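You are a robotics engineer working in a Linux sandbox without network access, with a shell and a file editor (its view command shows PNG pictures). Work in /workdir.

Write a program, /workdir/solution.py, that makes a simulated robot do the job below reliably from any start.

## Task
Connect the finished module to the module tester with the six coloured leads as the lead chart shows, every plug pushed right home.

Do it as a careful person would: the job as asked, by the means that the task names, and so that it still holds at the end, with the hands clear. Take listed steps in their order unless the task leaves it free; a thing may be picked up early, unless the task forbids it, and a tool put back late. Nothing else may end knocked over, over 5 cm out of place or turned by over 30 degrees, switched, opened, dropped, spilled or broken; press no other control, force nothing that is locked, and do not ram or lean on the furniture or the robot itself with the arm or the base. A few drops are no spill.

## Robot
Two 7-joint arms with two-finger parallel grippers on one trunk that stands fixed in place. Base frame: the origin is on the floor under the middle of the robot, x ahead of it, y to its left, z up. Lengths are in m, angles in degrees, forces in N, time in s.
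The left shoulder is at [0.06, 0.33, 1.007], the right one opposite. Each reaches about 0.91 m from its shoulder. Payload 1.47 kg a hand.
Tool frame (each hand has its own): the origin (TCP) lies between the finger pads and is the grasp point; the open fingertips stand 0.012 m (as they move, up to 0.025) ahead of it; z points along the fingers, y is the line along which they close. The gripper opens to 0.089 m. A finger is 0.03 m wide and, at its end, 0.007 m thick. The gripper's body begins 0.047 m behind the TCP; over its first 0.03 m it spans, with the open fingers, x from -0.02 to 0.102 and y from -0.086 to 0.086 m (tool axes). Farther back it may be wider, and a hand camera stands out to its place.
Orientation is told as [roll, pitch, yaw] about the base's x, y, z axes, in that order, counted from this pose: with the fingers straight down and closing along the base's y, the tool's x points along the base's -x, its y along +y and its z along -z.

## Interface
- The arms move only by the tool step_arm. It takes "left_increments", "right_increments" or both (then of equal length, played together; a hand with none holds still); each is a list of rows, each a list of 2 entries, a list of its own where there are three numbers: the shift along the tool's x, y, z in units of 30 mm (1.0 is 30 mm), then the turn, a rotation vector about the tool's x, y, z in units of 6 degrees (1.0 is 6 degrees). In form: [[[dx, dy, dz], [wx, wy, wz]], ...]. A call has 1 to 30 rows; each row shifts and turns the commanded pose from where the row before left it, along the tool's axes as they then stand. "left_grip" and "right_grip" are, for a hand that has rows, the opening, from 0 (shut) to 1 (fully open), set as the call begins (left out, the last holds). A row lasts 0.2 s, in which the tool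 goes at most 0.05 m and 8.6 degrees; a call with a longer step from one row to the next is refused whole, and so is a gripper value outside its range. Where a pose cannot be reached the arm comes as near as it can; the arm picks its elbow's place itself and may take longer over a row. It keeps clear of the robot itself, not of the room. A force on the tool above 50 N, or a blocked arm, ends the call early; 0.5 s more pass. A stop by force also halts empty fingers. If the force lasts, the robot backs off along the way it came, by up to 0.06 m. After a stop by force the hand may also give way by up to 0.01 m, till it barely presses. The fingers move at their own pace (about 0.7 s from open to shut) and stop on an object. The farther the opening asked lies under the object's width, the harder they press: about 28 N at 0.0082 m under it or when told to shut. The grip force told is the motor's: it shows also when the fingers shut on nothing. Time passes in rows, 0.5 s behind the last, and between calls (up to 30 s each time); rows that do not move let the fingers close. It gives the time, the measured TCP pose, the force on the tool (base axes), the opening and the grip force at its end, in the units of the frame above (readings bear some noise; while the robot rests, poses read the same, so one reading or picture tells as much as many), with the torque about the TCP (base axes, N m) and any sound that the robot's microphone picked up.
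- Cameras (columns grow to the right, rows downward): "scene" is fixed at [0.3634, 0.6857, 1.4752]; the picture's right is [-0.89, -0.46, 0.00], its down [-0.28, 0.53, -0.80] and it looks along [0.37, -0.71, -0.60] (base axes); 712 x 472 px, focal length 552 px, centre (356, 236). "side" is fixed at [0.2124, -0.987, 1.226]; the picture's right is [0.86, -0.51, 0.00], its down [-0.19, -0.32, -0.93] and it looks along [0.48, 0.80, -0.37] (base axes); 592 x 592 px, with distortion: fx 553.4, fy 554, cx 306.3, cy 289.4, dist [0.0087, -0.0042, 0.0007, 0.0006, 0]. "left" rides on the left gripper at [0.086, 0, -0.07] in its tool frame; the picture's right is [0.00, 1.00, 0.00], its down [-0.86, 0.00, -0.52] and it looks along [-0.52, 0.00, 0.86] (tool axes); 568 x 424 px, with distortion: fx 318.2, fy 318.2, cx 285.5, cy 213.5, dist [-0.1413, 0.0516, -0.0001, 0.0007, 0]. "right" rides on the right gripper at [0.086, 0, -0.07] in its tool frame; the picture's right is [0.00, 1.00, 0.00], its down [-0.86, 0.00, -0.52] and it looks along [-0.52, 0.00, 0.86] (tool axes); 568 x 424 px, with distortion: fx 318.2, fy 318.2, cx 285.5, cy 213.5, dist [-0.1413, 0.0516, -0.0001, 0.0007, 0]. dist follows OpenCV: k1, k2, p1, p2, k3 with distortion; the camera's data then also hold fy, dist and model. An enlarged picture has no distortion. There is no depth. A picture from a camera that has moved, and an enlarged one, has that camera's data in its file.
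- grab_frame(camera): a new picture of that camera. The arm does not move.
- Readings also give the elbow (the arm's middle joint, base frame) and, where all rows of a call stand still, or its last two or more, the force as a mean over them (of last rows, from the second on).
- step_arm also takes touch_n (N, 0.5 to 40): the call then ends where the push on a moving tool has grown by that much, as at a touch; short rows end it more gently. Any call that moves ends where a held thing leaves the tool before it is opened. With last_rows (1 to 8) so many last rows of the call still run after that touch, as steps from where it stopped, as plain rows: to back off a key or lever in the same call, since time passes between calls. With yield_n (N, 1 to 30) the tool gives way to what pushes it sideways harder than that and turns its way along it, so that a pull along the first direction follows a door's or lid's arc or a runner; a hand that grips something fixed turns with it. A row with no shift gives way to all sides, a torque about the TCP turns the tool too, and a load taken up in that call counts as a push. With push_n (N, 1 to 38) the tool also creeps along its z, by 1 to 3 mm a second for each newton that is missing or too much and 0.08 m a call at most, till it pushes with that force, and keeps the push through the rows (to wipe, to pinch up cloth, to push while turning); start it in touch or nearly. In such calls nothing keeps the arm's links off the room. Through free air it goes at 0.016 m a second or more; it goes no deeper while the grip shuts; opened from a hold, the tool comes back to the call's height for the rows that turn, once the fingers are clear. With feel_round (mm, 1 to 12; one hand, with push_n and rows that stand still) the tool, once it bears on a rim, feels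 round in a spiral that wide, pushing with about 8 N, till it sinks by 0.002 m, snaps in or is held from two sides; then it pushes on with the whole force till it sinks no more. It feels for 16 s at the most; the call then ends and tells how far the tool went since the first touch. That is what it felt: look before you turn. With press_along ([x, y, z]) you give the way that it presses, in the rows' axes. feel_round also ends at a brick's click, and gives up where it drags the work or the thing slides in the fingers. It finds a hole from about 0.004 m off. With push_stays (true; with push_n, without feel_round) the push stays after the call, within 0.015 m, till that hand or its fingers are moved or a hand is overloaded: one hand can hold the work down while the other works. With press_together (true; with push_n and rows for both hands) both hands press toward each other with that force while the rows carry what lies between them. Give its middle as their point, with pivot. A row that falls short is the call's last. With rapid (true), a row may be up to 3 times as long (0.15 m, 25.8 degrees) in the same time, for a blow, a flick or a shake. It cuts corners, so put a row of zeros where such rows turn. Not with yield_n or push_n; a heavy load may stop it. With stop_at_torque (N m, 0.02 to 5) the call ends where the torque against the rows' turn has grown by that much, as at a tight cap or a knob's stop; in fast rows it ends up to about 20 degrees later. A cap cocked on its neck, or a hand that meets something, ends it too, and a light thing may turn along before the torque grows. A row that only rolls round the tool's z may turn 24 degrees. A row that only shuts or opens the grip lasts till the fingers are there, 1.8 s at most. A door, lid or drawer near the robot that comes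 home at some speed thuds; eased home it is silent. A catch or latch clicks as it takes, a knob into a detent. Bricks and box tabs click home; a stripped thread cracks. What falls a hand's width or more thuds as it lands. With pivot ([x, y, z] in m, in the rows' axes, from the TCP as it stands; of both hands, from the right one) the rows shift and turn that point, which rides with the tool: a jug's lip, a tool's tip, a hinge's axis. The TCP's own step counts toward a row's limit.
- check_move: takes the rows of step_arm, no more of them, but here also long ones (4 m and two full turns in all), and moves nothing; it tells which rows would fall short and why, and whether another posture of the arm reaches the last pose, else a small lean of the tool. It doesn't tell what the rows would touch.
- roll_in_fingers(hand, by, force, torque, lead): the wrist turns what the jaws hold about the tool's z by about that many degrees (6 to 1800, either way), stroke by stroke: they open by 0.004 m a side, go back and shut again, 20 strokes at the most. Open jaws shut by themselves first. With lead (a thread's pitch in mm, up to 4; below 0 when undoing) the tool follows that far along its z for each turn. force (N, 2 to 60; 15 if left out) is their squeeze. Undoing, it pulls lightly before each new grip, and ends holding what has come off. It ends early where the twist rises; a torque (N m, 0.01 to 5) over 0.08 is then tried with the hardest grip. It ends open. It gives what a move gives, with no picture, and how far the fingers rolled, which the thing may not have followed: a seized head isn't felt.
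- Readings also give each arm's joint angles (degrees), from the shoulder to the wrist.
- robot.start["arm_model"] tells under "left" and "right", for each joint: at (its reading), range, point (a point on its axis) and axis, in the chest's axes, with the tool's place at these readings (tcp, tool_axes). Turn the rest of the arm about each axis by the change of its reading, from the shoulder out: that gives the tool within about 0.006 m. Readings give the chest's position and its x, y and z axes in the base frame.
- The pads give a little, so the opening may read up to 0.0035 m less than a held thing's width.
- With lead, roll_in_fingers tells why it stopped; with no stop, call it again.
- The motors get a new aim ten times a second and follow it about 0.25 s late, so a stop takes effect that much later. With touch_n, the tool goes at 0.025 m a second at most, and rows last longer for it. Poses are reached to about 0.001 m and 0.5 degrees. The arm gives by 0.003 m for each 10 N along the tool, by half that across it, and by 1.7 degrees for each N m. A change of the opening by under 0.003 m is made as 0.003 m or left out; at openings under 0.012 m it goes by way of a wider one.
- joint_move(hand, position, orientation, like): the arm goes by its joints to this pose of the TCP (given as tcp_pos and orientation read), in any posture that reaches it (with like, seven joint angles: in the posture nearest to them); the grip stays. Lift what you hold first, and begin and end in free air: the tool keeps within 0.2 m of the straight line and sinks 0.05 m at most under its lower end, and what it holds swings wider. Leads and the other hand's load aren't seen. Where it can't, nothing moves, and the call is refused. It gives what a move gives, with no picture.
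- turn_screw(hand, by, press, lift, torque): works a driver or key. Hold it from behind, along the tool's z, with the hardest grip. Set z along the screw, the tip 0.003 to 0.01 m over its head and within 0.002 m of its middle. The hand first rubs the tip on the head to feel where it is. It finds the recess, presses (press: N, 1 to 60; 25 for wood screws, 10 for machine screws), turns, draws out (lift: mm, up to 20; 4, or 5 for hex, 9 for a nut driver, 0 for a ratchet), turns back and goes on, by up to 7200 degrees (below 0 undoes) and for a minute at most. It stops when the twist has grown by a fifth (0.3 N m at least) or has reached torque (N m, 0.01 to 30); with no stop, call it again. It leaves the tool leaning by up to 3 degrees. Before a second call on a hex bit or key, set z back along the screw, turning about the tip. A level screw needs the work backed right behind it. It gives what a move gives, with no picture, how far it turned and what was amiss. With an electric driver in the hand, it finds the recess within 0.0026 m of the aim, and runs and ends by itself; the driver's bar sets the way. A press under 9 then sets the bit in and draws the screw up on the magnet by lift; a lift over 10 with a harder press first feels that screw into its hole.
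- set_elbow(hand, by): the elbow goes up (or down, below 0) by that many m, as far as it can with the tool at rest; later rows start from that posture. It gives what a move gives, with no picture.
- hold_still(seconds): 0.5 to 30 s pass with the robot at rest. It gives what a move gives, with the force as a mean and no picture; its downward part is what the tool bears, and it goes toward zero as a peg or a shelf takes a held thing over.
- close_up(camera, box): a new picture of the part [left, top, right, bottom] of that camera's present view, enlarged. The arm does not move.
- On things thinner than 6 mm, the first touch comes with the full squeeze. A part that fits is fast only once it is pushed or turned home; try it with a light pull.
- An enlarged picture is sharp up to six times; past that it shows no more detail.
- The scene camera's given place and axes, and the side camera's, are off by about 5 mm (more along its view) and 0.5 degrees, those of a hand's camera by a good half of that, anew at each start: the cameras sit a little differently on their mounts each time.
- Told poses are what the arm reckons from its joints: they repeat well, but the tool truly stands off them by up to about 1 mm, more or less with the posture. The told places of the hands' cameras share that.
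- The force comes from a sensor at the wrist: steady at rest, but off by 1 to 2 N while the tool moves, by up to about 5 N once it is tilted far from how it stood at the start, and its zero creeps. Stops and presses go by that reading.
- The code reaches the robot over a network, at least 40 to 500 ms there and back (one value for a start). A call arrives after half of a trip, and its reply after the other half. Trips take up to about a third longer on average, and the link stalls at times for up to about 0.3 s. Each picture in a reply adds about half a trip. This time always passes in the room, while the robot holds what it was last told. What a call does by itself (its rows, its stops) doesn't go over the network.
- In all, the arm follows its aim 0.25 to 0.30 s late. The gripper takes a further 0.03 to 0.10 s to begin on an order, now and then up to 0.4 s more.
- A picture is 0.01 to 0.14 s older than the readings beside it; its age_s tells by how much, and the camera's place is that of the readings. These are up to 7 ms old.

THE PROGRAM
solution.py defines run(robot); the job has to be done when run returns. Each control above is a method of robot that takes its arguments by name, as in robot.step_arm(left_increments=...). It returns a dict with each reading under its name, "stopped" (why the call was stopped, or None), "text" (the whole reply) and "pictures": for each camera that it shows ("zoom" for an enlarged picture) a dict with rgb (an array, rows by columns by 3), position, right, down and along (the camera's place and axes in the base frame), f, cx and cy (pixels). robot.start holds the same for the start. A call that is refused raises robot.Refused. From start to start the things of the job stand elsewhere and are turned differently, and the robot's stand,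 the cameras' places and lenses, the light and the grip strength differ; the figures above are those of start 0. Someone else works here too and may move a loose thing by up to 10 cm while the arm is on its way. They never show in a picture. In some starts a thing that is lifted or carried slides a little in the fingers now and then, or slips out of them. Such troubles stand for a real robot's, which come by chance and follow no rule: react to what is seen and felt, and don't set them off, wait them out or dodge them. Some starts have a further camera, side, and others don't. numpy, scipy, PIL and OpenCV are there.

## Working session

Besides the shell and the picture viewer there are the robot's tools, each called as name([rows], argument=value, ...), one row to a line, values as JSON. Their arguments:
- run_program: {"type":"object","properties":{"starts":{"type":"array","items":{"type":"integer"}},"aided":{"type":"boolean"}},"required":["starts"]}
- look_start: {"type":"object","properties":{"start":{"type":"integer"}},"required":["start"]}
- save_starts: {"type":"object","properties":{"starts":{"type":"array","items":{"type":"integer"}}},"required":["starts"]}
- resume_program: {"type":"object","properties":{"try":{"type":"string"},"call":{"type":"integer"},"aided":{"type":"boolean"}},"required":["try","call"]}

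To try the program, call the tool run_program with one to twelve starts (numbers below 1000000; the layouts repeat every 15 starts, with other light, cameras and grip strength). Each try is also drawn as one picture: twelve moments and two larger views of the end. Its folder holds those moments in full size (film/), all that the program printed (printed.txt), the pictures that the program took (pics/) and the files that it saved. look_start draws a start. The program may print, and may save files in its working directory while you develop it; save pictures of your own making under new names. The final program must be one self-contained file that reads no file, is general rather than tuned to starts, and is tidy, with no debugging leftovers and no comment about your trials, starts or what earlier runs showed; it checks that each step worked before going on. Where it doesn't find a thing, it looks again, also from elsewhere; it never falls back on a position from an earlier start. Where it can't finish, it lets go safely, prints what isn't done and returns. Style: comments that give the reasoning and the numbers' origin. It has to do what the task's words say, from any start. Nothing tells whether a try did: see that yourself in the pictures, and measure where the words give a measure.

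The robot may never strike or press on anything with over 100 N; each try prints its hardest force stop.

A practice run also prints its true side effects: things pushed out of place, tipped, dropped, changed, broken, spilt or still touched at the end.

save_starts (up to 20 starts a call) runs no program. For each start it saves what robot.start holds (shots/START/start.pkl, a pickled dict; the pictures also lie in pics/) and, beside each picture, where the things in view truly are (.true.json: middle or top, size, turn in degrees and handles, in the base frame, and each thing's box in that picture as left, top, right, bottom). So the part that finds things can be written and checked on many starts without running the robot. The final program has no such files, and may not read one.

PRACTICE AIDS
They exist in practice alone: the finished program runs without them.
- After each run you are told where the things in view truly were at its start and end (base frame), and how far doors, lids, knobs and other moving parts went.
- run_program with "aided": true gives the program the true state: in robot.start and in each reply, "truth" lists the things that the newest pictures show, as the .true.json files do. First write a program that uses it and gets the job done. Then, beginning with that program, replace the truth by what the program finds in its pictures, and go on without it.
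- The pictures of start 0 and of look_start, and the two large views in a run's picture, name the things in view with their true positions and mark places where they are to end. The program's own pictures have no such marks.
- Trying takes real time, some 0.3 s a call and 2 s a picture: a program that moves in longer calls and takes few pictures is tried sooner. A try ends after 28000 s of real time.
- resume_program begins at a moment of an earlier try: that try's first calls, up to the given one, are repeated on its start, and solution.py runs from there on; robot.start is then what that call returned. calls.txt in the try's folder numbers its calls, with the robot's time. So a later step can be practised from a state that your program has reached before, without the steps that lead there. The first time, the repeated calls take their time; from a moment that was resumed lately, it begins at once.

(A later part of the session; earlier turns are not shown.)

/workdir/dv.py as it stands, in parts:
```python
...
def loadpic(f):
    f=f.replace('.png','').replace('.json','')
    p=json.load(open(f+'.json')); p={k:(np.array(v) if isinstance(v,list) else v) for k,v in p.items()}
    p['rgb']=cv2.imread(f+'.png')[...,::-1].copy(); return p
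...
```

```bash
cd /workdir; ls; cat src/a_base.py
```

```text
dev.py
dv.py
lib0.py
mont.py
pics
runs
shots
solution.py
src
start0
t1.py
t2.py
t3.py
t4.py
t5.py
v
"""Connect the battery module to the module tester with the six test leads."""
import cv2
import numpy as np
from scipy.optimize import least_squares
from scipy.spatial.transform import Rotation

# The lead chart: colour -> (module socket, tester socket).
CHART = {"black": ("B-", "COM"), "blue": ("B1", "V1"), "green": ("B2", "V2"),
         "yellow": ("B3", "V3"), "red": ("B+", "V4"), "white": ("NTC", "TEMP")}
# The socket labels as printed on the two fronts, from left to right.
LABELS = {"module": ("B-", "B1", "B2", "B3", "B+", "NTC"),
          "tester": ("TEMP", "COM", "V1", "V2", "V3", "V4")}

# Sizes of the equipment (m), measured in calibrated close pictures.
PITCH = 0.038            # from socket to socket
SOCKET_HEIGHT = 0.045    # socket axis over the bench
RING_RADIUS, HOLE_RADIUS = 0.009, 0.0025
PLUG_RADIUS = 0.0075
BODY_HALF = 0.015        # the plug's body is 30 mm long; its middle is the plug's origin
PIN_TIP = 0.031          # the pin stands 16 mm out of the body

UP = np.array([0.0, 0.0, 1.0])
FINGERS_DOWN = np.diag([-1.0, 1.0, -1.0])


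class Trouble(Exception):
    """A step did not work; whoever catches this looks again or gives up."""


def heading(yaw):
    return np.array([np.cos(np.radians(yaw)), np.sin(np.radians(yaw)), 0.0])


def bearing(vector):
    return np.degrees(np.arctan2(vector[1], vector[0]))


def wrap(angle, middle=0.0):
    return (angle - middle + 180.0) % 360.0 - 180.0 + middle


def pose(position, yaw, tilt):
    """A hand pose. Yaw is not wrapped, so it also tells which way round the wrist is wound.

    At a positive tilt the fingers point along the yaw's heading and the camera trails low.
    """
    return np.array([*position, yaw, tilt, 0.0])


def axes_of(hand_pose):
    yaw, tilt, lean = hand_pose[3:]
    return Rotation.from_euler("ZXY", [yaw, lean, -tilt], degrees=True).as_matrix() @ FINGERS_DOWN


def shifted(hand_pose, shift):
    return hand_pose + np.r_[shift, 0.0, 0.0, 0.0]


class View:
    """One picture with its camera, corrected by the camera's offset on its mount."""

    def __init__(self, picture, offset):
        self.rgb = picture["rgb"].astype(np.float32)
        told = Rotation.from_matrix(np.column_stack([picture[k] for k in ("right", "down", "along")]))
        self.at = picture["position"] + told.apply(offset[:3])
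        self.axes = (told * Rotation.from_rotvec(offset[3:])).as_matrix()
        self.focal = np.array([picture["f"], picture.get("fy", picture["f"])])
        self.centre = np.array([picture["cx"], picture["cy"]])
        self.dist = np.array(picture.get("dist", np.zeros(5)), float)

    def project(self, points):
        """Pixels of points; what lies behind the camera or far outside its view lands off the picture."""
        local = (np.asarray(points) - self.at) @ self.axes
        x, y = np.moveaxis(local[..., :2] / np.maximum(local[..., 2:], 1e-4), -1, 0)
        k1, k2, p1, p2, k3 = self.dist
        r2 = np.minimum(x * x + y * y, 2.0)
        radial = 1 + r2 * (k1 + r2 * (k2 + r2 * k3))
        bent = np.stack([x * radial + 2 * p1 * x * y + p2 * (r2 + 2 * x * x),
                         y * radial + 2 * p2 * x * y + p1 * (r2 + 2 * y * y)], -1)
        return np.clip(bent * self.focal + self.centre, -5000, 5000)

    def sample(self, pixels, image=None):
        image = self.rgb if image is None else image
        return cv2.remap(image, np.float32(pixels), None, cv2.INTER_LINEAR)


class Arm:
    """One arm, with the pose it was last sent to and the calibration of its camera."""

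    # Elbow up, clear of the bench, wrist wound so that it can turn freely toward the middle.
    PARK_JOINTS = [-17, -13, 0, 125, 0, 68, -137]

    def __init__(self, robot, name):
        self.robot, self.name = robot, name
        self.side = 1 if name == "left" else -1
        self.shoulder = np.array(robot.start["chest position"]) + robot.start["arm_model"][name]["point"][0]
        self.park_pose = pose([0.45, 0.45 * self.side, 1.0], 60 * self.side, 0)
        self.camera_offset = np.zeros(6)
        self.reply = robot.start
        self.aim = self.measured(0.0)
        self.parked = False

    def read(self, what):
        return self.reply[f"{self.name}_{what}"]

    def measured(self, near_yaw):
        turn = Rotation.from_euler("xyz", self.read("orientation"), degrees=True)
        yaw, lean, pitch = turn.as_euler("ZXY", degrees=True)
        return np.array([*self.read("tcp_pos"), wrap(yaw, near_yaw), -pitch, lean])

    def trace(self, path, step, turn):
        """The poses, one a row, from the present aim through the path's corners."""
        poses = [self.aim]
        for corner in path:
            change = corner - poses[-1]
            count = max(np.linalg.norm(change[:3]) / step, np.linalg.norm(change[3:]) / turn, 1)
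            poses += list(np.linspace(poses[-1], corner, int(np.ceil(count)) + 1)[1:])
        return poses

    @staticmethod
    def rows(poses):
        """Rows for step_arm: shifts in units of 30 mm, turns in units of 6 degrees."""
        rows = []
        for a, b in zip(poses, poses[1:]):
            turn = Rotation.from_matrix(axes_of(a).T @ axes_of(b)).as_rotvec(degrees=True)
            rows.append([((b - a)[:3] @ axes_of(a) / 0.03).tolist(), (turn / 6).tolist()])
        return rows

    def can_follow(self, path):
        rows = self.rows(self.trace(path, 0.6, 50.0))
        return "every row is in reach" in self.robot.check_move(**{f"{self.name}_increments": rows})["text"]

    def go(self, *path, step=0.04, opening=None, settle=0, **options):
        """Follow the path, then rest for so many rows. Tells whether the whole of it was run."""
        poses = self.trace([*path, *[path[-1]] * settle], step, 8.0)
        if opening is not None:
            options[f"{self.name}_grip"] = min(opening / 0.089, 1.0)
        self.parked = False
        for first in range(0, len(poses) - 1, 30):
            part = poses[first:first + 31]
            self.reply = self.robot.step_arm(**{f"{self.name}_increments": self.rows(part)}, **options)
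            now = self.measured(part[-1][3])
            # The arm gives 3 mm for each 10 N, so only a larger miss means that it fell short.
            give = 0.005 + 0.0004 * np.linalg.norm(self.read("ft_force"))
            miss = now - part[-1]
            if self.reply["stopped"] or np.linalg.norm(miss[:3]) > give or np.abs(miss[3:]).max() > 3:
                self.aim = self.measured((part[0][3] + part[-1][3]) / 2)
                return False
            self.aim = part[-1]
        return True

    def must_go(self, *path, **options):
        if not self.go(*path, **options):
            raise Trouble(f"the {self.name} arm did not get there ({self.reply['stopped'] or 'out of reach'})")

    def reset_posture(self):
        """From a place well clear of the bench: go by the joints to the known park posture."""
        self.reply = self.robot.joint_move(hand=self.name, position=self.park_pose[:3].tolist(),
                                           orientation=[0, 0, float(self.park_pose[3])], like=self.PARK_JOINTS)
        self.aim = self.park_pose
        self.parked = True

    def picture(self, box=None):
        if box is None:
            return self.robot.grab_frame(camera=self.name)["pictures"][self.name]
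        return self.robot.close_up(camera=self.name, box=box)["pictures"]["zoom"]

    def look(self, box=None):
        return View(self.picture(box), self.camera_offset)
```

```bash
cd /workdir; cat src/b_boxes.py; cat src/t_survey.py
```

```text
# ---------------------------------------------------------------- the module and the tester

class Box:
    """The module or the tester: the middle of its socket row and the way into its sockets."""

    def __init__(self, kind, middle, yaw):
        self.kind, self.middle, self.yaw = kind, np.asarray(middle), yaw
        self.inward, self.left = heading(yaw), heading(yaw + 90)
        self.sockets = self.middle + np.outer((2.5 - np.arange(6)) * PITCH, self.left)

    def socket(self, label):
        return self.sockets[LABELS[self.kind].index(label)]


def disc(radius, size, cell):
    """A disc with a soft rim, in a square of 2 * size + 1 cells."""
    distance = np.hypot(*np.mgrid[-size:size + 1, -size:size + 1]) * cell
    return np.float32(np.clip((radius - distance) / cell + 0.5, 0, 1))


def peak_offset(before, at, after):
    """Where the parabola through three samples has its top, in samples."""
    return np.clip(0.5 * (after - before) / np.maximum(2 * at - before - after, 1e-9), -1, 1)


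def find_rings(view, middle, left, half_width, half_height, cell, reach=0.012, least=0.7):
    """Socket rings in the picture, as points on the upright plane through middle.

    The picture is redrawn on that plane, where each socket is a pale round ring about a dark
    hole. The lowest of the three colour channels makes both fronts dark.
    """
    across, up = np.meshgrid(np.arange(-half_width, half_width, cell), np.arange(-half_height, half_height, cell))
    plane = middle + across[..., None] * left + up[..., None] * UP
    flat = view.sample(view.project(plane)).min(2)
    size = round(reach / cell)
    ring = cv2.GaussianBlur(disc(RING_RADIUS, size, cell) - disc(HOLE_RADIUS, size, cell), (0, 0), 1.0)
    match = cv2.matchTemplate(flat, ring, cv2.TM_CCOEFF_NORMED)
    peaks = (match > least) & (match == cv2.dilate(match, np.ones((size, size), np.uint8)))
    found = []
    for row, column in np.argwhere(peaks[1:-1, 1:-1]) + 1:
        found.append(plane[row + size, column + size]
                     + cell * peak_offset(*match[row, column - 1:column + 2]) * left
                     + cell * peak_offset(*match[row - 1:row + 2, column]) * UP)
    return np.array(found).reshape(-1, 3)


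def spot_box(view, kind, distance):
    """A first estimate of a box from one picture, supposing its front about so far ahead."""
    rings = find_rings(view, np.array([view.at[0] + distance, view.at[1], view.at[2] - 0.15]),
                       heading(90), 0.4, 0.1, 0.001, least=0.6)
    # The row is level: put the rings at one height, and let the known pitch give the scale.
    rays = rings - view.at
    level = rays / -rays[:, 2:]
    ends = [(a, b) for a in level for b in level if a[1] > b[1]]
    # Shortest first: every second ring of the two boxes together also makes an even row.
    for first, last in sorted(ends, key=lambda pair: np.linalg.norm(pair[0] - pair[1])):
        drop = 5 * PITCH / np.linalg.norm(first - last)
        row = np.linspace(first, last, 6)
        misses = np.linalg.norm(row[:, None] - level, axis=2).min(1) * drop
        box = Box(kind, view.at + row.mean(0) * drop, bearing(first - last) - 90)
        if misses.max() > 0.005 or abs(box.yaw) > 40:
            continue
        between = view.sample(view.project((box.sockets[1:] + box.sockets[:-1])[None] / 2))[0]
        orange = between[:, 0] > 2 * between[:, 2]
        if np.all(orange == (kind == "module")):       # the module's front is orange, the tester's slate
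            return box
    return None


def adjust(box, sightings):
    """Fit the box and the camera's offset on its mount to rings seen from several sides.

    Weights: rings are found to about 0.2 pixels, a told pose is good to about 0.3 mm and 0.06
    degrees, and the camera sits within about 3 mm and 0.3 degrees of its told place.
    """
    def misfit(x):
        sockets = Box(box.kind, x[:3], np.degrees(x[3])).sockets
        parts = [x[4:7] / 0.003, x[7:10] / 0.005]
        for (picture, which, pixels), own in zip(sightings, x[10:].reshape(-1, 6)):
            error = (View(picture, x[4:10] + own).project(sockets[which]) - pixels).ravel() / 0.2
            parts += [error / (1 + (error / 3) ** 2) ** 0.25, own[:3] / 0.0003, own[3:] / 0.001]
        return np.concatenate(parts)

    start = np.r_[box.middle, np.radians(box.yaw), np.zeros(6 + 6 * len(sightings))]
    fit = least_squares(misfit, start, x_scale=0.001)
    if np.sqrt(np.mean(fit.fun ** 2)) > 2:
        raise Trouble(f"the pictures of the {box.kind} do not agree")
    return Box(box.kind, fit.x[:3], np.degrees(fit.x[3])), fit.x[4:10]


def measure_box(arm, kind):
    """Find a box with this arm's camera, then measure it closely and calibrate the camera on it."""
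    box = None
    for x, across, height in ((0.50, 0.12, 0.93), (0.46, 0.26, 0.95), (0.46, 0.0, 0.95), (0.53, 0.16, 0.91)):
        arm.must_go(pose([x, across * arm.side, height], 0, 32), opening=0.089, settle=2)
        view = arm.look()
        box = spot_box(view, kind, 0.31) or spot_box(view, kind, 0.25) or spot_box(view, kind, 0.38)
        if box:
            break
    else:
        raise Trouble(f"the {kind} was not found")
    # Turning the hand about the row shows where the camera sits on it; the row stays in the
    # part of the picture that the fingers leave free.
    sightings = []
    for turn, tilt, back, over in ((0, 30, 0.09, 0.06), (25, 18, 0.06, 0.08), (50, 25, 0.10, 0.085), (5, 5, 0.05, 0.10)):
        yaw = box.yaw + turn * arm.side
        arm.must_go(pose(box.middle - back * heading(yaw) + over * UP, yaw, tilt), settle=3)
        picture = arm.picture()
        view = View(picture, np.zeros(6))
        rings = find_rings(view, box.middle, box.left, 0.13, 0.03, 0.0005, least=0.85)
        gaps = np.linalg.norm(rings[:, None] - box.sockets, axis=2)
        seen, which = np.nonzero(gaps < 0.012)
        if len(seen) >= 3:
            sightings.append((picture, which, view.project(rings[seen])))
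    if len(sightings) < 3:
        raise Trouble(f"the {kind}'s sockets were not seen from close by")
    box, arm.camera_offset = adjust(box, sightings)
    return box

def run(robot):
    import time, pickle
    np.set_printoptions(precision=4, suppress=True, linewidth=150)
    t0=time.time()
    arms=[Arm(robot,'left'),Arm(robot,'right')]
    for a in arms:
        a.reset_posture(); print(a.reply['clock'], a.read('joint angles'), a.measured(0)-a.aim)
    boxes={}
    for a,kind in zip(arms,('module','tester')):
        b=boxes[kind]=measure_box(a,kind); print(kind,b.middle,b.yaw,a.camera_offset*1000,a.reply['clock'],time.time()-t0)
        for x,dy in ((0.60,0.0),(0.62,0.22),(0.83,0.24)):
            P=np.array([x,b.middle[1]+dy*a.side,0.99]); yaw=bearing(P-a.shoulder)+10*a.side
            if dy==0: yaw=0
            a.go(pose(P-0.06*heading(yaw),yaw,10),settle=2); print(a.read('joint angles'), (a.measured(0)-a.aim)*[1000,1000,1000,1,1,1]); a.picture()
        t=time.time(); print(a.can_follow([a.park_pose,pose([0.6,0.3*a.side,0.8],180*a.side,-30),pose([0.6,0,0.8],0,10)]),time.time()-t)
        a.go(a.park_pose); a.reset_posture()
    pickle.dump(({k:(b.middle,b.yaw) for k,b in boxes.items()},{a.name:a.camera_offset for a in arms}),open('cal.pkl','wb'))
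    a=arms[1]
    if 'side' in robot.start['pictures'] and abs(robot.start['left_tcp_pos'][0]-0.3845)<1e-3:
        a.go(pose([0.55,-0.3,0.93],-121,0),opening=0.026,settle=3); robot.close_up(camera='side',box=[130,40,370,280])
    print(a.reply['clock'],time.time()-t0)
```

```bash
cd /workdir; cat src/c_plugs.py; cat dv.py; cat t5.py; cat mont.py
```

```text
# ---------------------------------------------------------------- seeing the plugs

# Tint (log red/green, log blue/green) of the leads, counted from the bench's brown so that a
# camera's colour cast drops out. Black and white share the tint of grey.
TINTS = {"blue": (-0.65, 0.79), "green": (-0.86, -0.35), "yellow": (0.03, -1.2), "red": (0.85, 0.12)}
GREY_TINT = (-0.14, 0.18)

# The plug's three convex parts, each as (place along the axis, radius): cone, body and pin.
PLUG_PARTS = (((-0.025, 0.0028), (-0.015, 0.0042)),
              ((-0.015, 0.0064), (-0.0141, 0.0074), (0.0145, 0.0074), (0.015, 0.0069)),
              ((0.015, 0.002), (0.028, 0.002), (0.030, 0.0014), (PIN_TIP, 0.0004)))
CELL = 0.001             # of the maps of the bench seen from above


def ramp(value, low, high):
    return np.clip((value - low) / (high - low), 0, 1)


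def tint_and_light(rgb):
    logs = np.log(rgb + 5)
    return logs[..., [0, 2]] - logs[..., 1:2], logs.mean(-1)


def colour_maps(view, bench_tint):
    """For the bench and for each lead colour, how much each pixel looks like it (0 to 1)."""
    tint, light = tint_and_light(cv2.GaussianBlur(view.rgb, (0, 0), 0.8))
    calm = tint_and_light(cv2.GaussianBlur(view.rgb, (0, 0), 1.5))[0] - bench_tint
    tint = tint - bench_tint
    maps = {"bench": ramp(np.linalg.norm(calm, axis=-1), 0.15, 0.09)}
    for colour, own in TINTS.items():
        share = tint @ own / np.dot(own, own)
        aside = np.abs(tint @ (own[1], -own[0])) / np.dot(own, own)
        least = 0.4 if colour == "blue" else 0.25          # grey lies a quarter of the way to blue
        maps[colour] = ramp(share, least, least + 0.3) * ramp(aside / np.maximum(share, 0.01), 0.55, 0.35)
    # A shadow keeps the bench's tint, so it is not taken for black; light is judged against the bench nearby.
    weight = np.float32(maps["bench"])
    usual = np.average(light, weights=weight + 1e-4)
    nearby = cv2.GaussianBlur(weight * (light - usual), (0, 0), 20) / (cv2.GaussianBlur(weight, (0, 0), 20) + 0.05)
    light = light - usual - nearby
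    grey = ramp(np.linalg.norm(calm - GREY_TINT, axis=-1), 0.20, 0.12)
    maps["black"] = grey * ramp(light, 0.0, -0.2)
    maps["white"] = grey * ramp(light, 0.05, 0.25)
    return {name: np.float32(image) for name, image in maps.items()}


class Plug:
    """A plug: the middle of its body, and the yaw and the rise (degrees) of the way its pin points."""

    def __init__(self, colour, centre, yaw, rise=0.0):
        self.colour, self.centre, self.yaw, self.rise = colour, np.asarray(centre), yaw, rise
        self.axes = Rotation.from_euler("ZY", [yaw, -rise], degrees=True).as_matrix()
        self.along = self.axes[:, 0]
        self.tip = self.centre + PIN_TIP * self.along

    def moved(self, by):
        """Shifted along, across and up its own axes, and turned in yaw and rise."""
        return Plug(self.colour, self.centre + self.axes @ by[:3], self.yaw + by[3], self.rise + by[4])

    def place(self, points):
        return self.centre + points @ self.axes.T


def outline(view, plug):
    """Points on the plug's outline in this view (in the plug's axes), and their outward normals in pixels."""
    angles = np.linspace(0, 2 * np.pi, 32, endpoint=False)
    hulls = []
    for part in PLUG_PARTS:
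        points = np.vstack([np.column_stack([np.full(32, s), r * np.cos(angles), r * np.sin(angles)])
                            for s, r in part])
        pixels = np.float32(view.project(plug.place(points)))
        order = cv2.convexHull(pixels, returnPoints=False)[:, 0]
        hulls.append((points[order], pixels[order]))
    rim, normals, parts = [], [], []
    for part, (points, pixels) in enumerate(hulls):
        others = [other for _, other in hulls if other is not pixels]
        for a, b, p, q in zip(points, np.roll(points, -1, 0), pixels, np.roll(pixels, -1, 0)):
            normal = np.array([q[1] - p[1], p[0] - q[0]]) / np.linalg.norm(q - p)
            normal *= np.sign(normal @ (p - pixels.mean(0)))
            count = max(1, round(np.linalg.norm(b - a) / 0.0015))
            for share in (np.arange(count) + 0.5) / count:
                at = (p + share * (q - p)).tolist()
                if all(cv2.pointPolygonTest(other, at, True) < -2 for other in others):
                    rim.append(a + share * (b - a))
                    normals.append(normal)
                    parts.append(part)
    return np.array(rim), np.array(normals), np.array(parts)


def find_edges(view, own, plug, span):
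    """Seek the true edge within span (m) of each point of the plug's outline.

    A wide search follows the map of the plug's own colour, which other things' edges cannot
    mislead; the last, narrow one takes the sharpest change of any colour, and includes the pin.
    """
    rim, normals, parts = outline(view, plug)
    scale = view.focal[0] / ((plug.centre - view.at) @ view.axes[:, 2])      # pixels a metre
    steps = np.linspace(-span, span, 41)
    pixels = view.project(plug.place(rim))
    lines = pixels[:, None] + steps[:, None] * scale * normals[:, None]
    if span > 0.0012:
        gap = max(0.0006 * scale, 1.0) * normals[:, None]
        strength = (view.sample(lines - gap, own) - view.sample(lines + gap, own)) * (parts < 2)[:, None]
    else:
        soft, gap = np.sqrt(cv2.GaussianBlur(view.rgb, (0, 0), 1.0)), 1.5 * normals[:, None]
        strength = np.linalg.norm(view.sample(lines - gap, soft) - view.sample(lines + gap, soft), axis=-1) / 2
    best = np.argmax(strength * (1 - 0.4 * (steps / span) ** 2), axis=1)
    each = np.arange(len(rim))
    weights = ramp(strength[each, best], 0.2, 0.6) * (best > 0) * (best < 40)
    return rim, normals / scale, lines[each, best], weights, parts


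def fit_plug(sights, guess, spread):
    """Fit the plug's outline to (view, own colour's map) pairs.

    spread is how far off the guess may be: along, across, up (m), yaw and rise (degrees).
    Gives the plug and the share of its body's outline that lies on a true edge.
    """
    spread, change = np.array(spread), np.zeros(5)
    for span in (0.007, 0.005, 0.003, 0.002, 0.0009, 0.0009):
        edges = [(view, *find_edges(view, own, guess.moved(change * spread), span)) for view, own in sights]

        def misses(x):
            plug = guess.moved(x * spread)
            return np.concatenate([((view.project(plug.place(rim)) - found) * normals).sum(1)
                                   for view, rim, normals, found, _, _ in edges])

        weights, parts = (np.concatenate([edge[k] for edge in edges]) for k in (4, 5))
        slack = span / 4

        def misfit(x):
            # Neighbouring points err together, hence the halved weight; stray edges count ever less.
            error = misses(x) / slack
            return np.r_[0.5 * weights * np.sign(error) * np.sqrt(np.log1p(error ** 2)), x]

        change = least_squares(misfit, change, max_nfev=12).x
    on_edge = (weights > 0.3) & (np.abs(misses(change)) < 0.0005)
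    return guess.moved(change * spread), on_edge[parts < 2].mean()


def filling(view, own, plug):
    """How much of the plug's body shows its colour."""
    along, across = np.meshgrid(np.linspace(-0.012, 0.012, 9), np.linspace(-0.004, 0.004, 5))
    inside = np.stack([along, across, 0 * along], -1)
    return view.sample(view.project(plug.place(inside)), own).mean()


def patches(angle, *rectangles):
    """A kernel that averages over rectangles (from, to along; from, to across; mm) turned by angle."""
    x, y = np.mgrid[-46:47, -46:47]
    along, across = x * np.cos(angle) + y * np.sin(angle), y * np.cos(angle) - x * np.sin(angle)
    kernel = sum((a <= along) & (along <= b) & (c <= across) & (across <= d) for a, b, c, d in rectangles)
    return np.float32(kernel / kernel.sum())


class BenchMap:
    """A picture redrawn as the bench seen from above, at the height of a lying plug's axis."""

    def __init__(self, view, maps, hidden, middle, half_size):
        steps = np.arange(-half_size, half_size, CELL)
        self.points = middle + np.stack([*np.meshgrid(steps, steps, indexing="ij"), np.zeros([len(steps)] * 2)], -1)
        pixels = view.project(self.points)
        # Beyond 60 degrees from straight down a plug is too far drawn out to be told by its shape.
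        steep = np.linalg.norm(self.points - view.at, axis=-1) < 2 * (view.at[2] - middle[2])
        self.seen = view.sample(pixels, np.float32(~hidden)) * steep
        self.maps = {name: view.sample(pixels, image) * self.seen for name, image in maps.items()}

    def plugs(self, colour):
        """The plugs of one colour that lie here, the surest first.

        A plug is a patch of its colour as large as the body, with bench about it, that ends
        bluntly on the pin's side and runs on as a cord on the other.
        """
        own = self.maps[colour]
        solid = cv2.blur(own, (9, 9)) > 0.6                # cords are too thin to pass this
        cut = np.pad(np.stack([own, self.maps["bench"], self.seen]), ((0, 0), (46, 46), (46, 46)))
        solid &= cv2.blur(self.maps["bench"], (51, 51)) > 0.2
        rows, columns = np.nonzero(solid[::2, ::2])
        if len(rows) == 0:
            return []
        windows = np.lib.stride_tricks.sliding_window_view(cut, (93, 93), (1, 2))
        scores = []
        for first in range(0, len(rows), 200):
            near = windows[:, 2 * rows[first:first + 200], 2 * columns[first:first + 200]].reshape(3, -1, 93 * 93)
            (body, left, right, nose, cord), (*_, bench), (shown, *_) = (
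                np.moveaxis((layer @ kernels).reshape(len(layer), 36, -1), -1, 0)
                for layer, kernels in zip(near, (PLUG_KERNELS, BENCH_KERNELS, SEEN_KERNELS)))
            score = body - 0.3 * (left + right) - 0.7 * nose + 0.4 * np.minimum(cord, 0.4)
            scores.append(score * (body > 0.55) * (bench > 0.3) * (shown > 0.85))
        scores = np.vstack(scores)
        found = []
        for k in np.argsort(-scores.max(1)):
            centre = self.points[2 * rows[k], 2 * columns[k]]
            if scores[k].max() < 0.55:
                break
            if all(abs((centre - p.centre) @ p.axes[:, 1]) > 0.012 or abs((centre - p.centre) @ p.along) > 0.03
                   for p in found):
                found.append(Plug(colour, centre, wrap(10.0 * scores[k].argmax())))
                found[-1].score = scores[k].max()
        return found

    def lies_over(self, upper, lower):
        """The area (cells) in which one lead's cord fills a gap in the other's."""
        top, under = (np.uint8(self.maps[colour] > 0.4) for colour in (upper, lower))
        bridged = cv2.morphologyEx(under, cv2.MORPH_CLOSE, np.uint8(disc(7, 7, 1) > 0.5))
        return int((bridged & top & ~under).sum())


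def kernels(*zones):
    """For each of 36 yaws, one flat averaging kernel a zone."""
    return np.column_stack([patches(np.radians(10 * k), *zone).ravel() for k in range(36) for zone in zones])


PLUG_KERNELS = kernels([(-14, 14, -6, 6)], [(-14, 14, 11, 16)], [(-14, 14, -16, -11)],
                       [(21, 30, -8, -4), (21, 30, 4, 8), (36, 44, -4, 4)], [(-44, -20, -4, 4)])
BENCH_KERNELS = kernels([(-25, 25, 12, 22), (-25, 25, -22, -12)])
SEEN_KERNELS = kernels([(-30, 25, -8, 8)])
import json, glob, pickle, numpy as np, cv2, os
np.set_printoptions(precision=3, suppress=True, linewidth=170)
def src(*names):
    g={}; exec(compile(''.join(open(f'/workdir/src/{n}.py').read() for n in names),'sol','exec'),g); return g
def loadpic(f):
    f=f.replace('.png','').replace('.json','')
    p=json.load(open(f+'.json')); p={k:(np.array(v) if isinstance(v,list) else v) for k,v in p.items()}
    p['rgb']=cv2.imread(f+'.png')[...,::-1].copy(); return p
def truth(s):
    seen={}
    for f in glob.glob(f'/workdir/shots/{s%15}/pics/*.true.json'):
        for t in json.load(open(f))['things']:
            if 'plug' in t['name']: seen[(t['name'].split()[0],tuple(t['centre']))]=t['yaw']+90
    return [(k[0],np.array(k[1]),v) for k,v in seen.items()]
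def save(name,im): cv2.imwrite(name,np.clip(im,0,255).astype('u1')[...,::-1])
from dv import *
import time
globals().update(src('a_base','b_boxes','c_plugs'))
def corners(b,d0,d1,w,h): return np.array([b.middle+d*b.inward+s*w*b.left+(z-0.045)*UP for d in (d0,d1) for s in (-1,1) for z in (0,h)])
out=[]
for s in (2,5,8,9,11):
    boxes,offs=pickle.load(open(f'runs/006_start{s}/cal.pkl','rb')); T=truth(s); B={k:Box(k,*v) for k,v in boxes.items()}
    for h in ('left','right'):
        for k,f in enumerate(sorted(glob.glob(f'runs/006_start{s}/pics/*{h}.png'))[-3:]):
            v=View(loadpic(f),offs[h])
            if k==0:
                X,Y=np.meshgrid(np.arange(.55,.64,.004),v.at[1]+np.arange(-.1,.1,.004)); bt=np.median(tint_and_light(v.sample(v.project(np.stack([X,Y,X*0+.74],-1))))[0].reshape(-1,2),0)
            t=time.time(); maps=colour_maps(v,bt); hid=np.zeros(v.rgb.shape[:2],'u1')
            for c in (corners(B['tester'],0,.205,.118,.092),corners(B['module'],0,.04,.118,.085),corners(B['module'],0.04,.25,.115,.118)):
                cv2.fillConvexPoly(hid,cv2.convexHull(np.int32(v.project(c))),1)
            hid[265:,20:185]=1; hid[265:,395:560]=1
            mid=v.at+v.axes[:,2]*(0.7475-v.at[2])/v.axes[2,2]
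            bm=BenchMap(v,maps,hid>0,mid,0.25); txt=[]
            im=v.rgb.copy()
            for c in CHART:
                for p in bm.plugs(c):
                    tt=[(np.linalg.norm(q[:2]-0.003*heading(y)[:2]-p.centre[:2]),wrap(p.yaw-y)) for cc,q,y in T if cc==c]
                    d,a=min(tt) if tt else (9,0)
                    txt.append(f'{c[:3]} {p.score:.2f} '+(f'{d*1000:.0f}mm {a:.0f}d' if d<0.03 else f'?? {p.centre[0]:.2f},{p.centre[1]:.2f},{p.yaw:.0f}'))
            ov=[f'{a[:3]}>{b[:3]} {bm.lies_over(a,b)}' for a in CHART for b in CHART if a!=b and bm.lies_over(a,b)>3]
            print(s,h,k,f'{time.time()-t:.1f}s','; '.join(txt),'|',' '.join(ov))
import sys
from PIL import Image
def mont(files,out,cols=3,scale=1.0):
    ims=[Image.open(f).convert('RGB') for f in files]
    if scale!=1: ims=[i.resize((int(i.width*scale),int(i.height*scale)),Image.LANCZOS) for i in ims]
    w=max(i.width for i in ims);h=max(i.height for i in ims)
    W=Image.new('RGB',(w*min(cols,len(ims)),h*((len(ims)+cols-1)//cols)))
    for k,i in enumerate(ims): W.paste(i,((k%cols)*w,(k//cols)*h))
    W.save(out)
if __name__=='__main__':
    mont(sys.argv[4:],sys.argv[1],int(sys.argv[2]),float(sys.argv[3]))
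```

```bash
cd /workdir; ls runs runs/006_start2 runs/006_start2/pics shots/0/pics; python mont.py v/m.png 3 0.75 shots/{0,1,2,3,4,5,6,7,8}/pics/*scene.png; python mont.py v/m2.png 3 0.75 shots/{9,10,11,12,13,14}/pics/*scene.png; nproc
```

```text
runs:
002_start0
003_start0
004_start0
005_start0
006_start0
006_start11
006_start2
006_start5
006_start8
006_start9

runs/006_start2:
cal.pkl
calls.txt
film
film.png
pics
printed.txt
solution.py

runs/006_start2/pics:
000_left.json
000_left.png
000_right.json
000_right.png
000_scene.json
000_scene.png
000_side.json
000_side.png
006_left.json
006_left.png
008_left.json
008_left.png
010_left.json
010_left.png
013_left.json
013_left.png
015_left.json
015_left.png
018_left.json
018_left.png
020_left.json
020_left.png
022_left.json
022_left.png
028_right.json
028_right.png
031_right.json
031_right.png
033_right.json
033_right.png
035_right.json
035_right.png
038_right.json
038_right.png
040_right.json
040_right.png
043_right.json
043_right.png
045_right.json
045_right.png

shots/0/pics:
000_left.json
000_left.png
000_left.true.json
000_right.json
000_right.png
000_right.true.json
000_scene.json
000_scene.png
000_scene.true.json
000_side.json
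000_side.png
000_side.true.json
2
```

View /workdir/v/m.png

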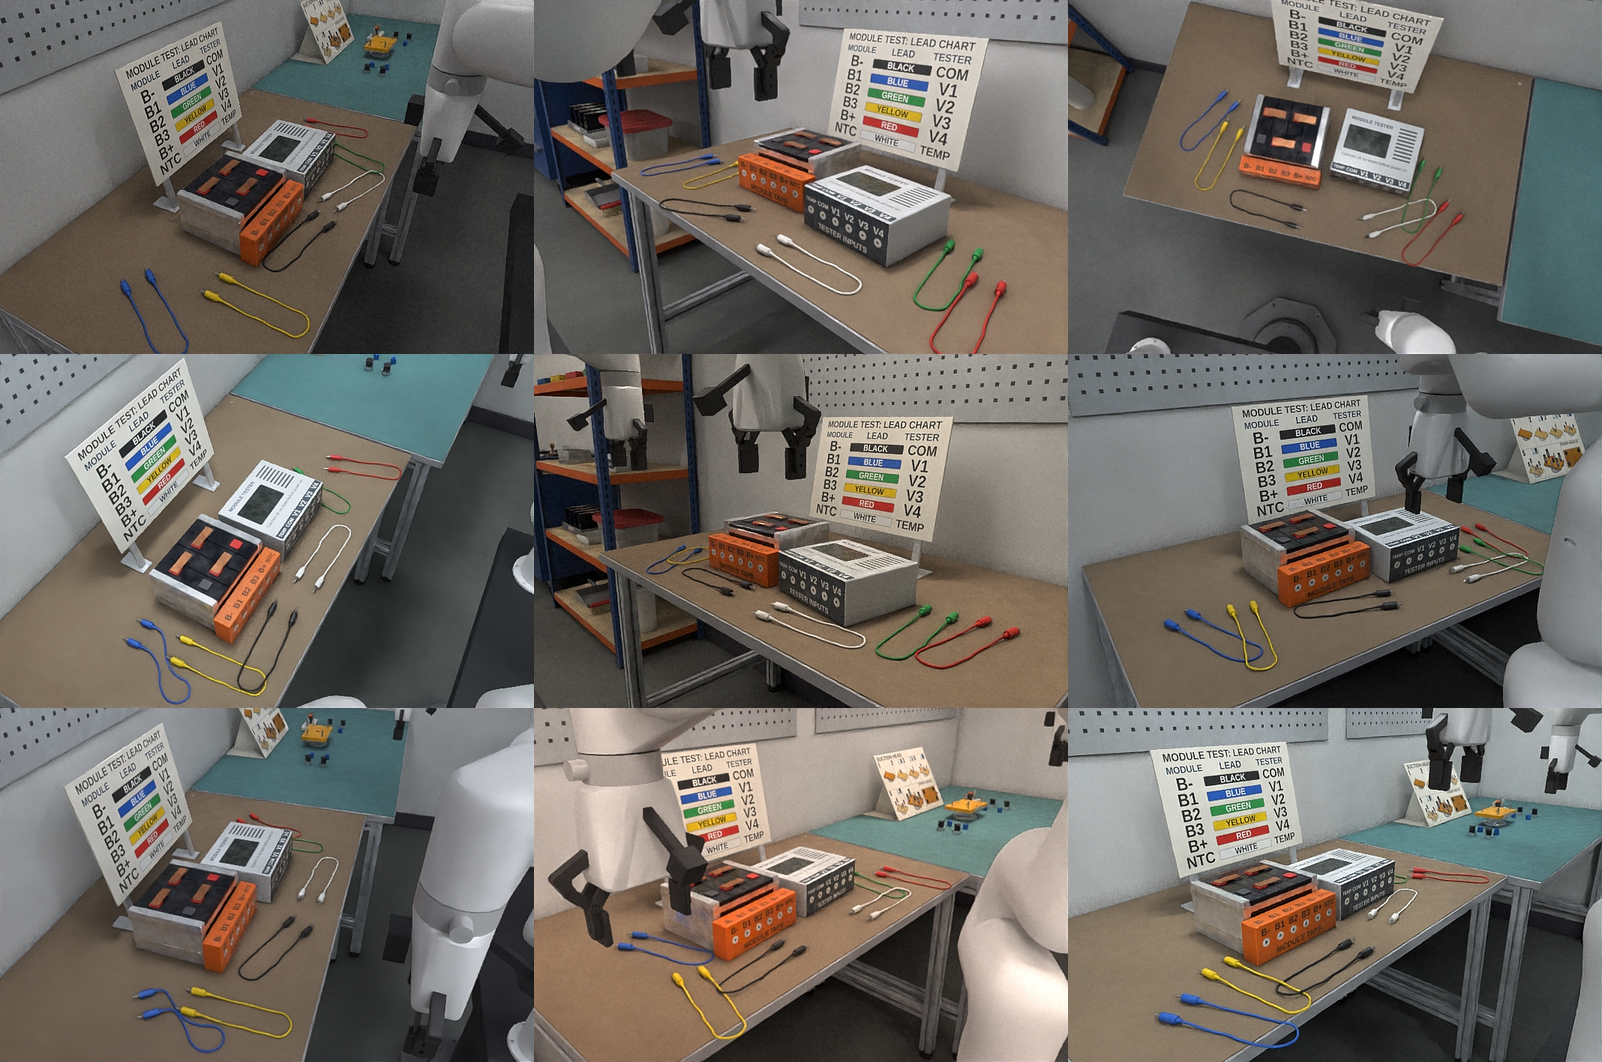

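View /workdir/v/m2.png

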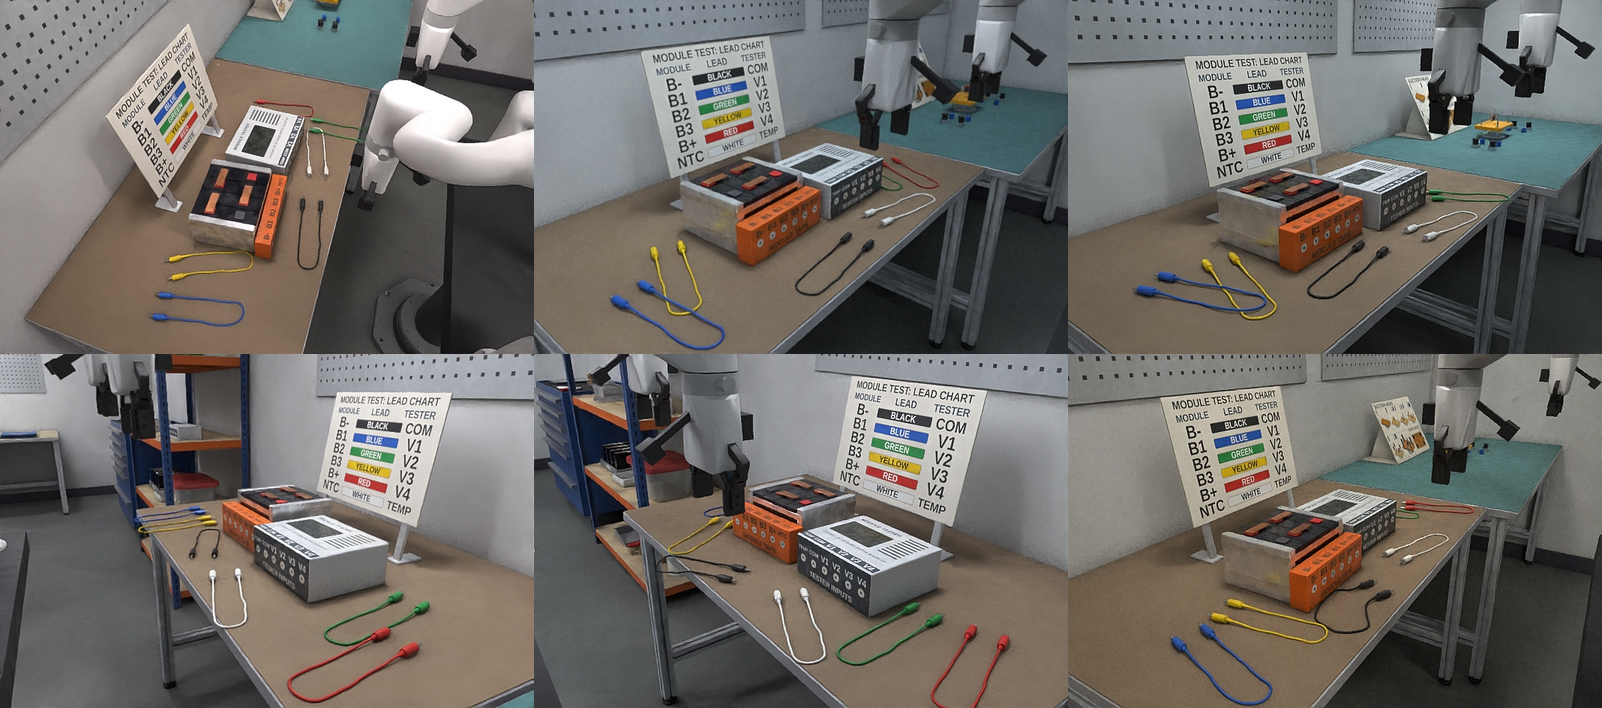

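```bash
cd /workdir; ls runs/003_start0/pics runs/004_start0/pics | grep png | tr '\n' ' '; python mont.py v/m.png 4 0.6 runs/003_start0/pics/*zoom.png runs/004_start0/pics/*zoom.png; python - <<'E'
from dv import *
for f in sorted(glob.glob('runs/003_start0/pics/*zoom.png'))[:2]:
    p=loadpic(f); print({k:(v.shape if k=='rgb' else v) for k,v in p.items()})
E
```

```text
000_left.png 000_right.png 000_scene.png 000_side.png 003_left.png 007_left.png 010_left.png 014_left.png 017_left.png 022_right.png 026_right.png 029_right.png 033_right.png 036_right.png 040_left.png 046_zoom.png 047_scene.png 049_zoom.png 051_scene.png 054_scene.png 055_left.png 056_zoom.png 058_zoom.png 076_zoom.png 077_zoom.png 079_zoom.png 081_zoom.png {'position': array([0.628, 0.242, 0.824]), 'right': array([0.014, 1.   , 0.001]), 'down': array([ 0.758, -0.011,  0.652]), 'along': array([ 0.652, -0.009, -0.758]), 'f': 916.1, 'cx': 288.7, 'cy': 68.6, 'age_s': 0.026, 'rgb': (421, 568, 3)}
{'position': array([0.627, 0.243, 0.87 ]), 'right': array([ 0.022,  1.   , -0.002]), 'down': array([ 0.751, -0.015,  0.66 ]), 'along': array([ 0.659, -0.017, -0.752]), 'f': 916.1, 'cx': 288.7, 'cy': 68.6, 'age_s': 0.025, 'rgb': (421, 568, 3)}
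```

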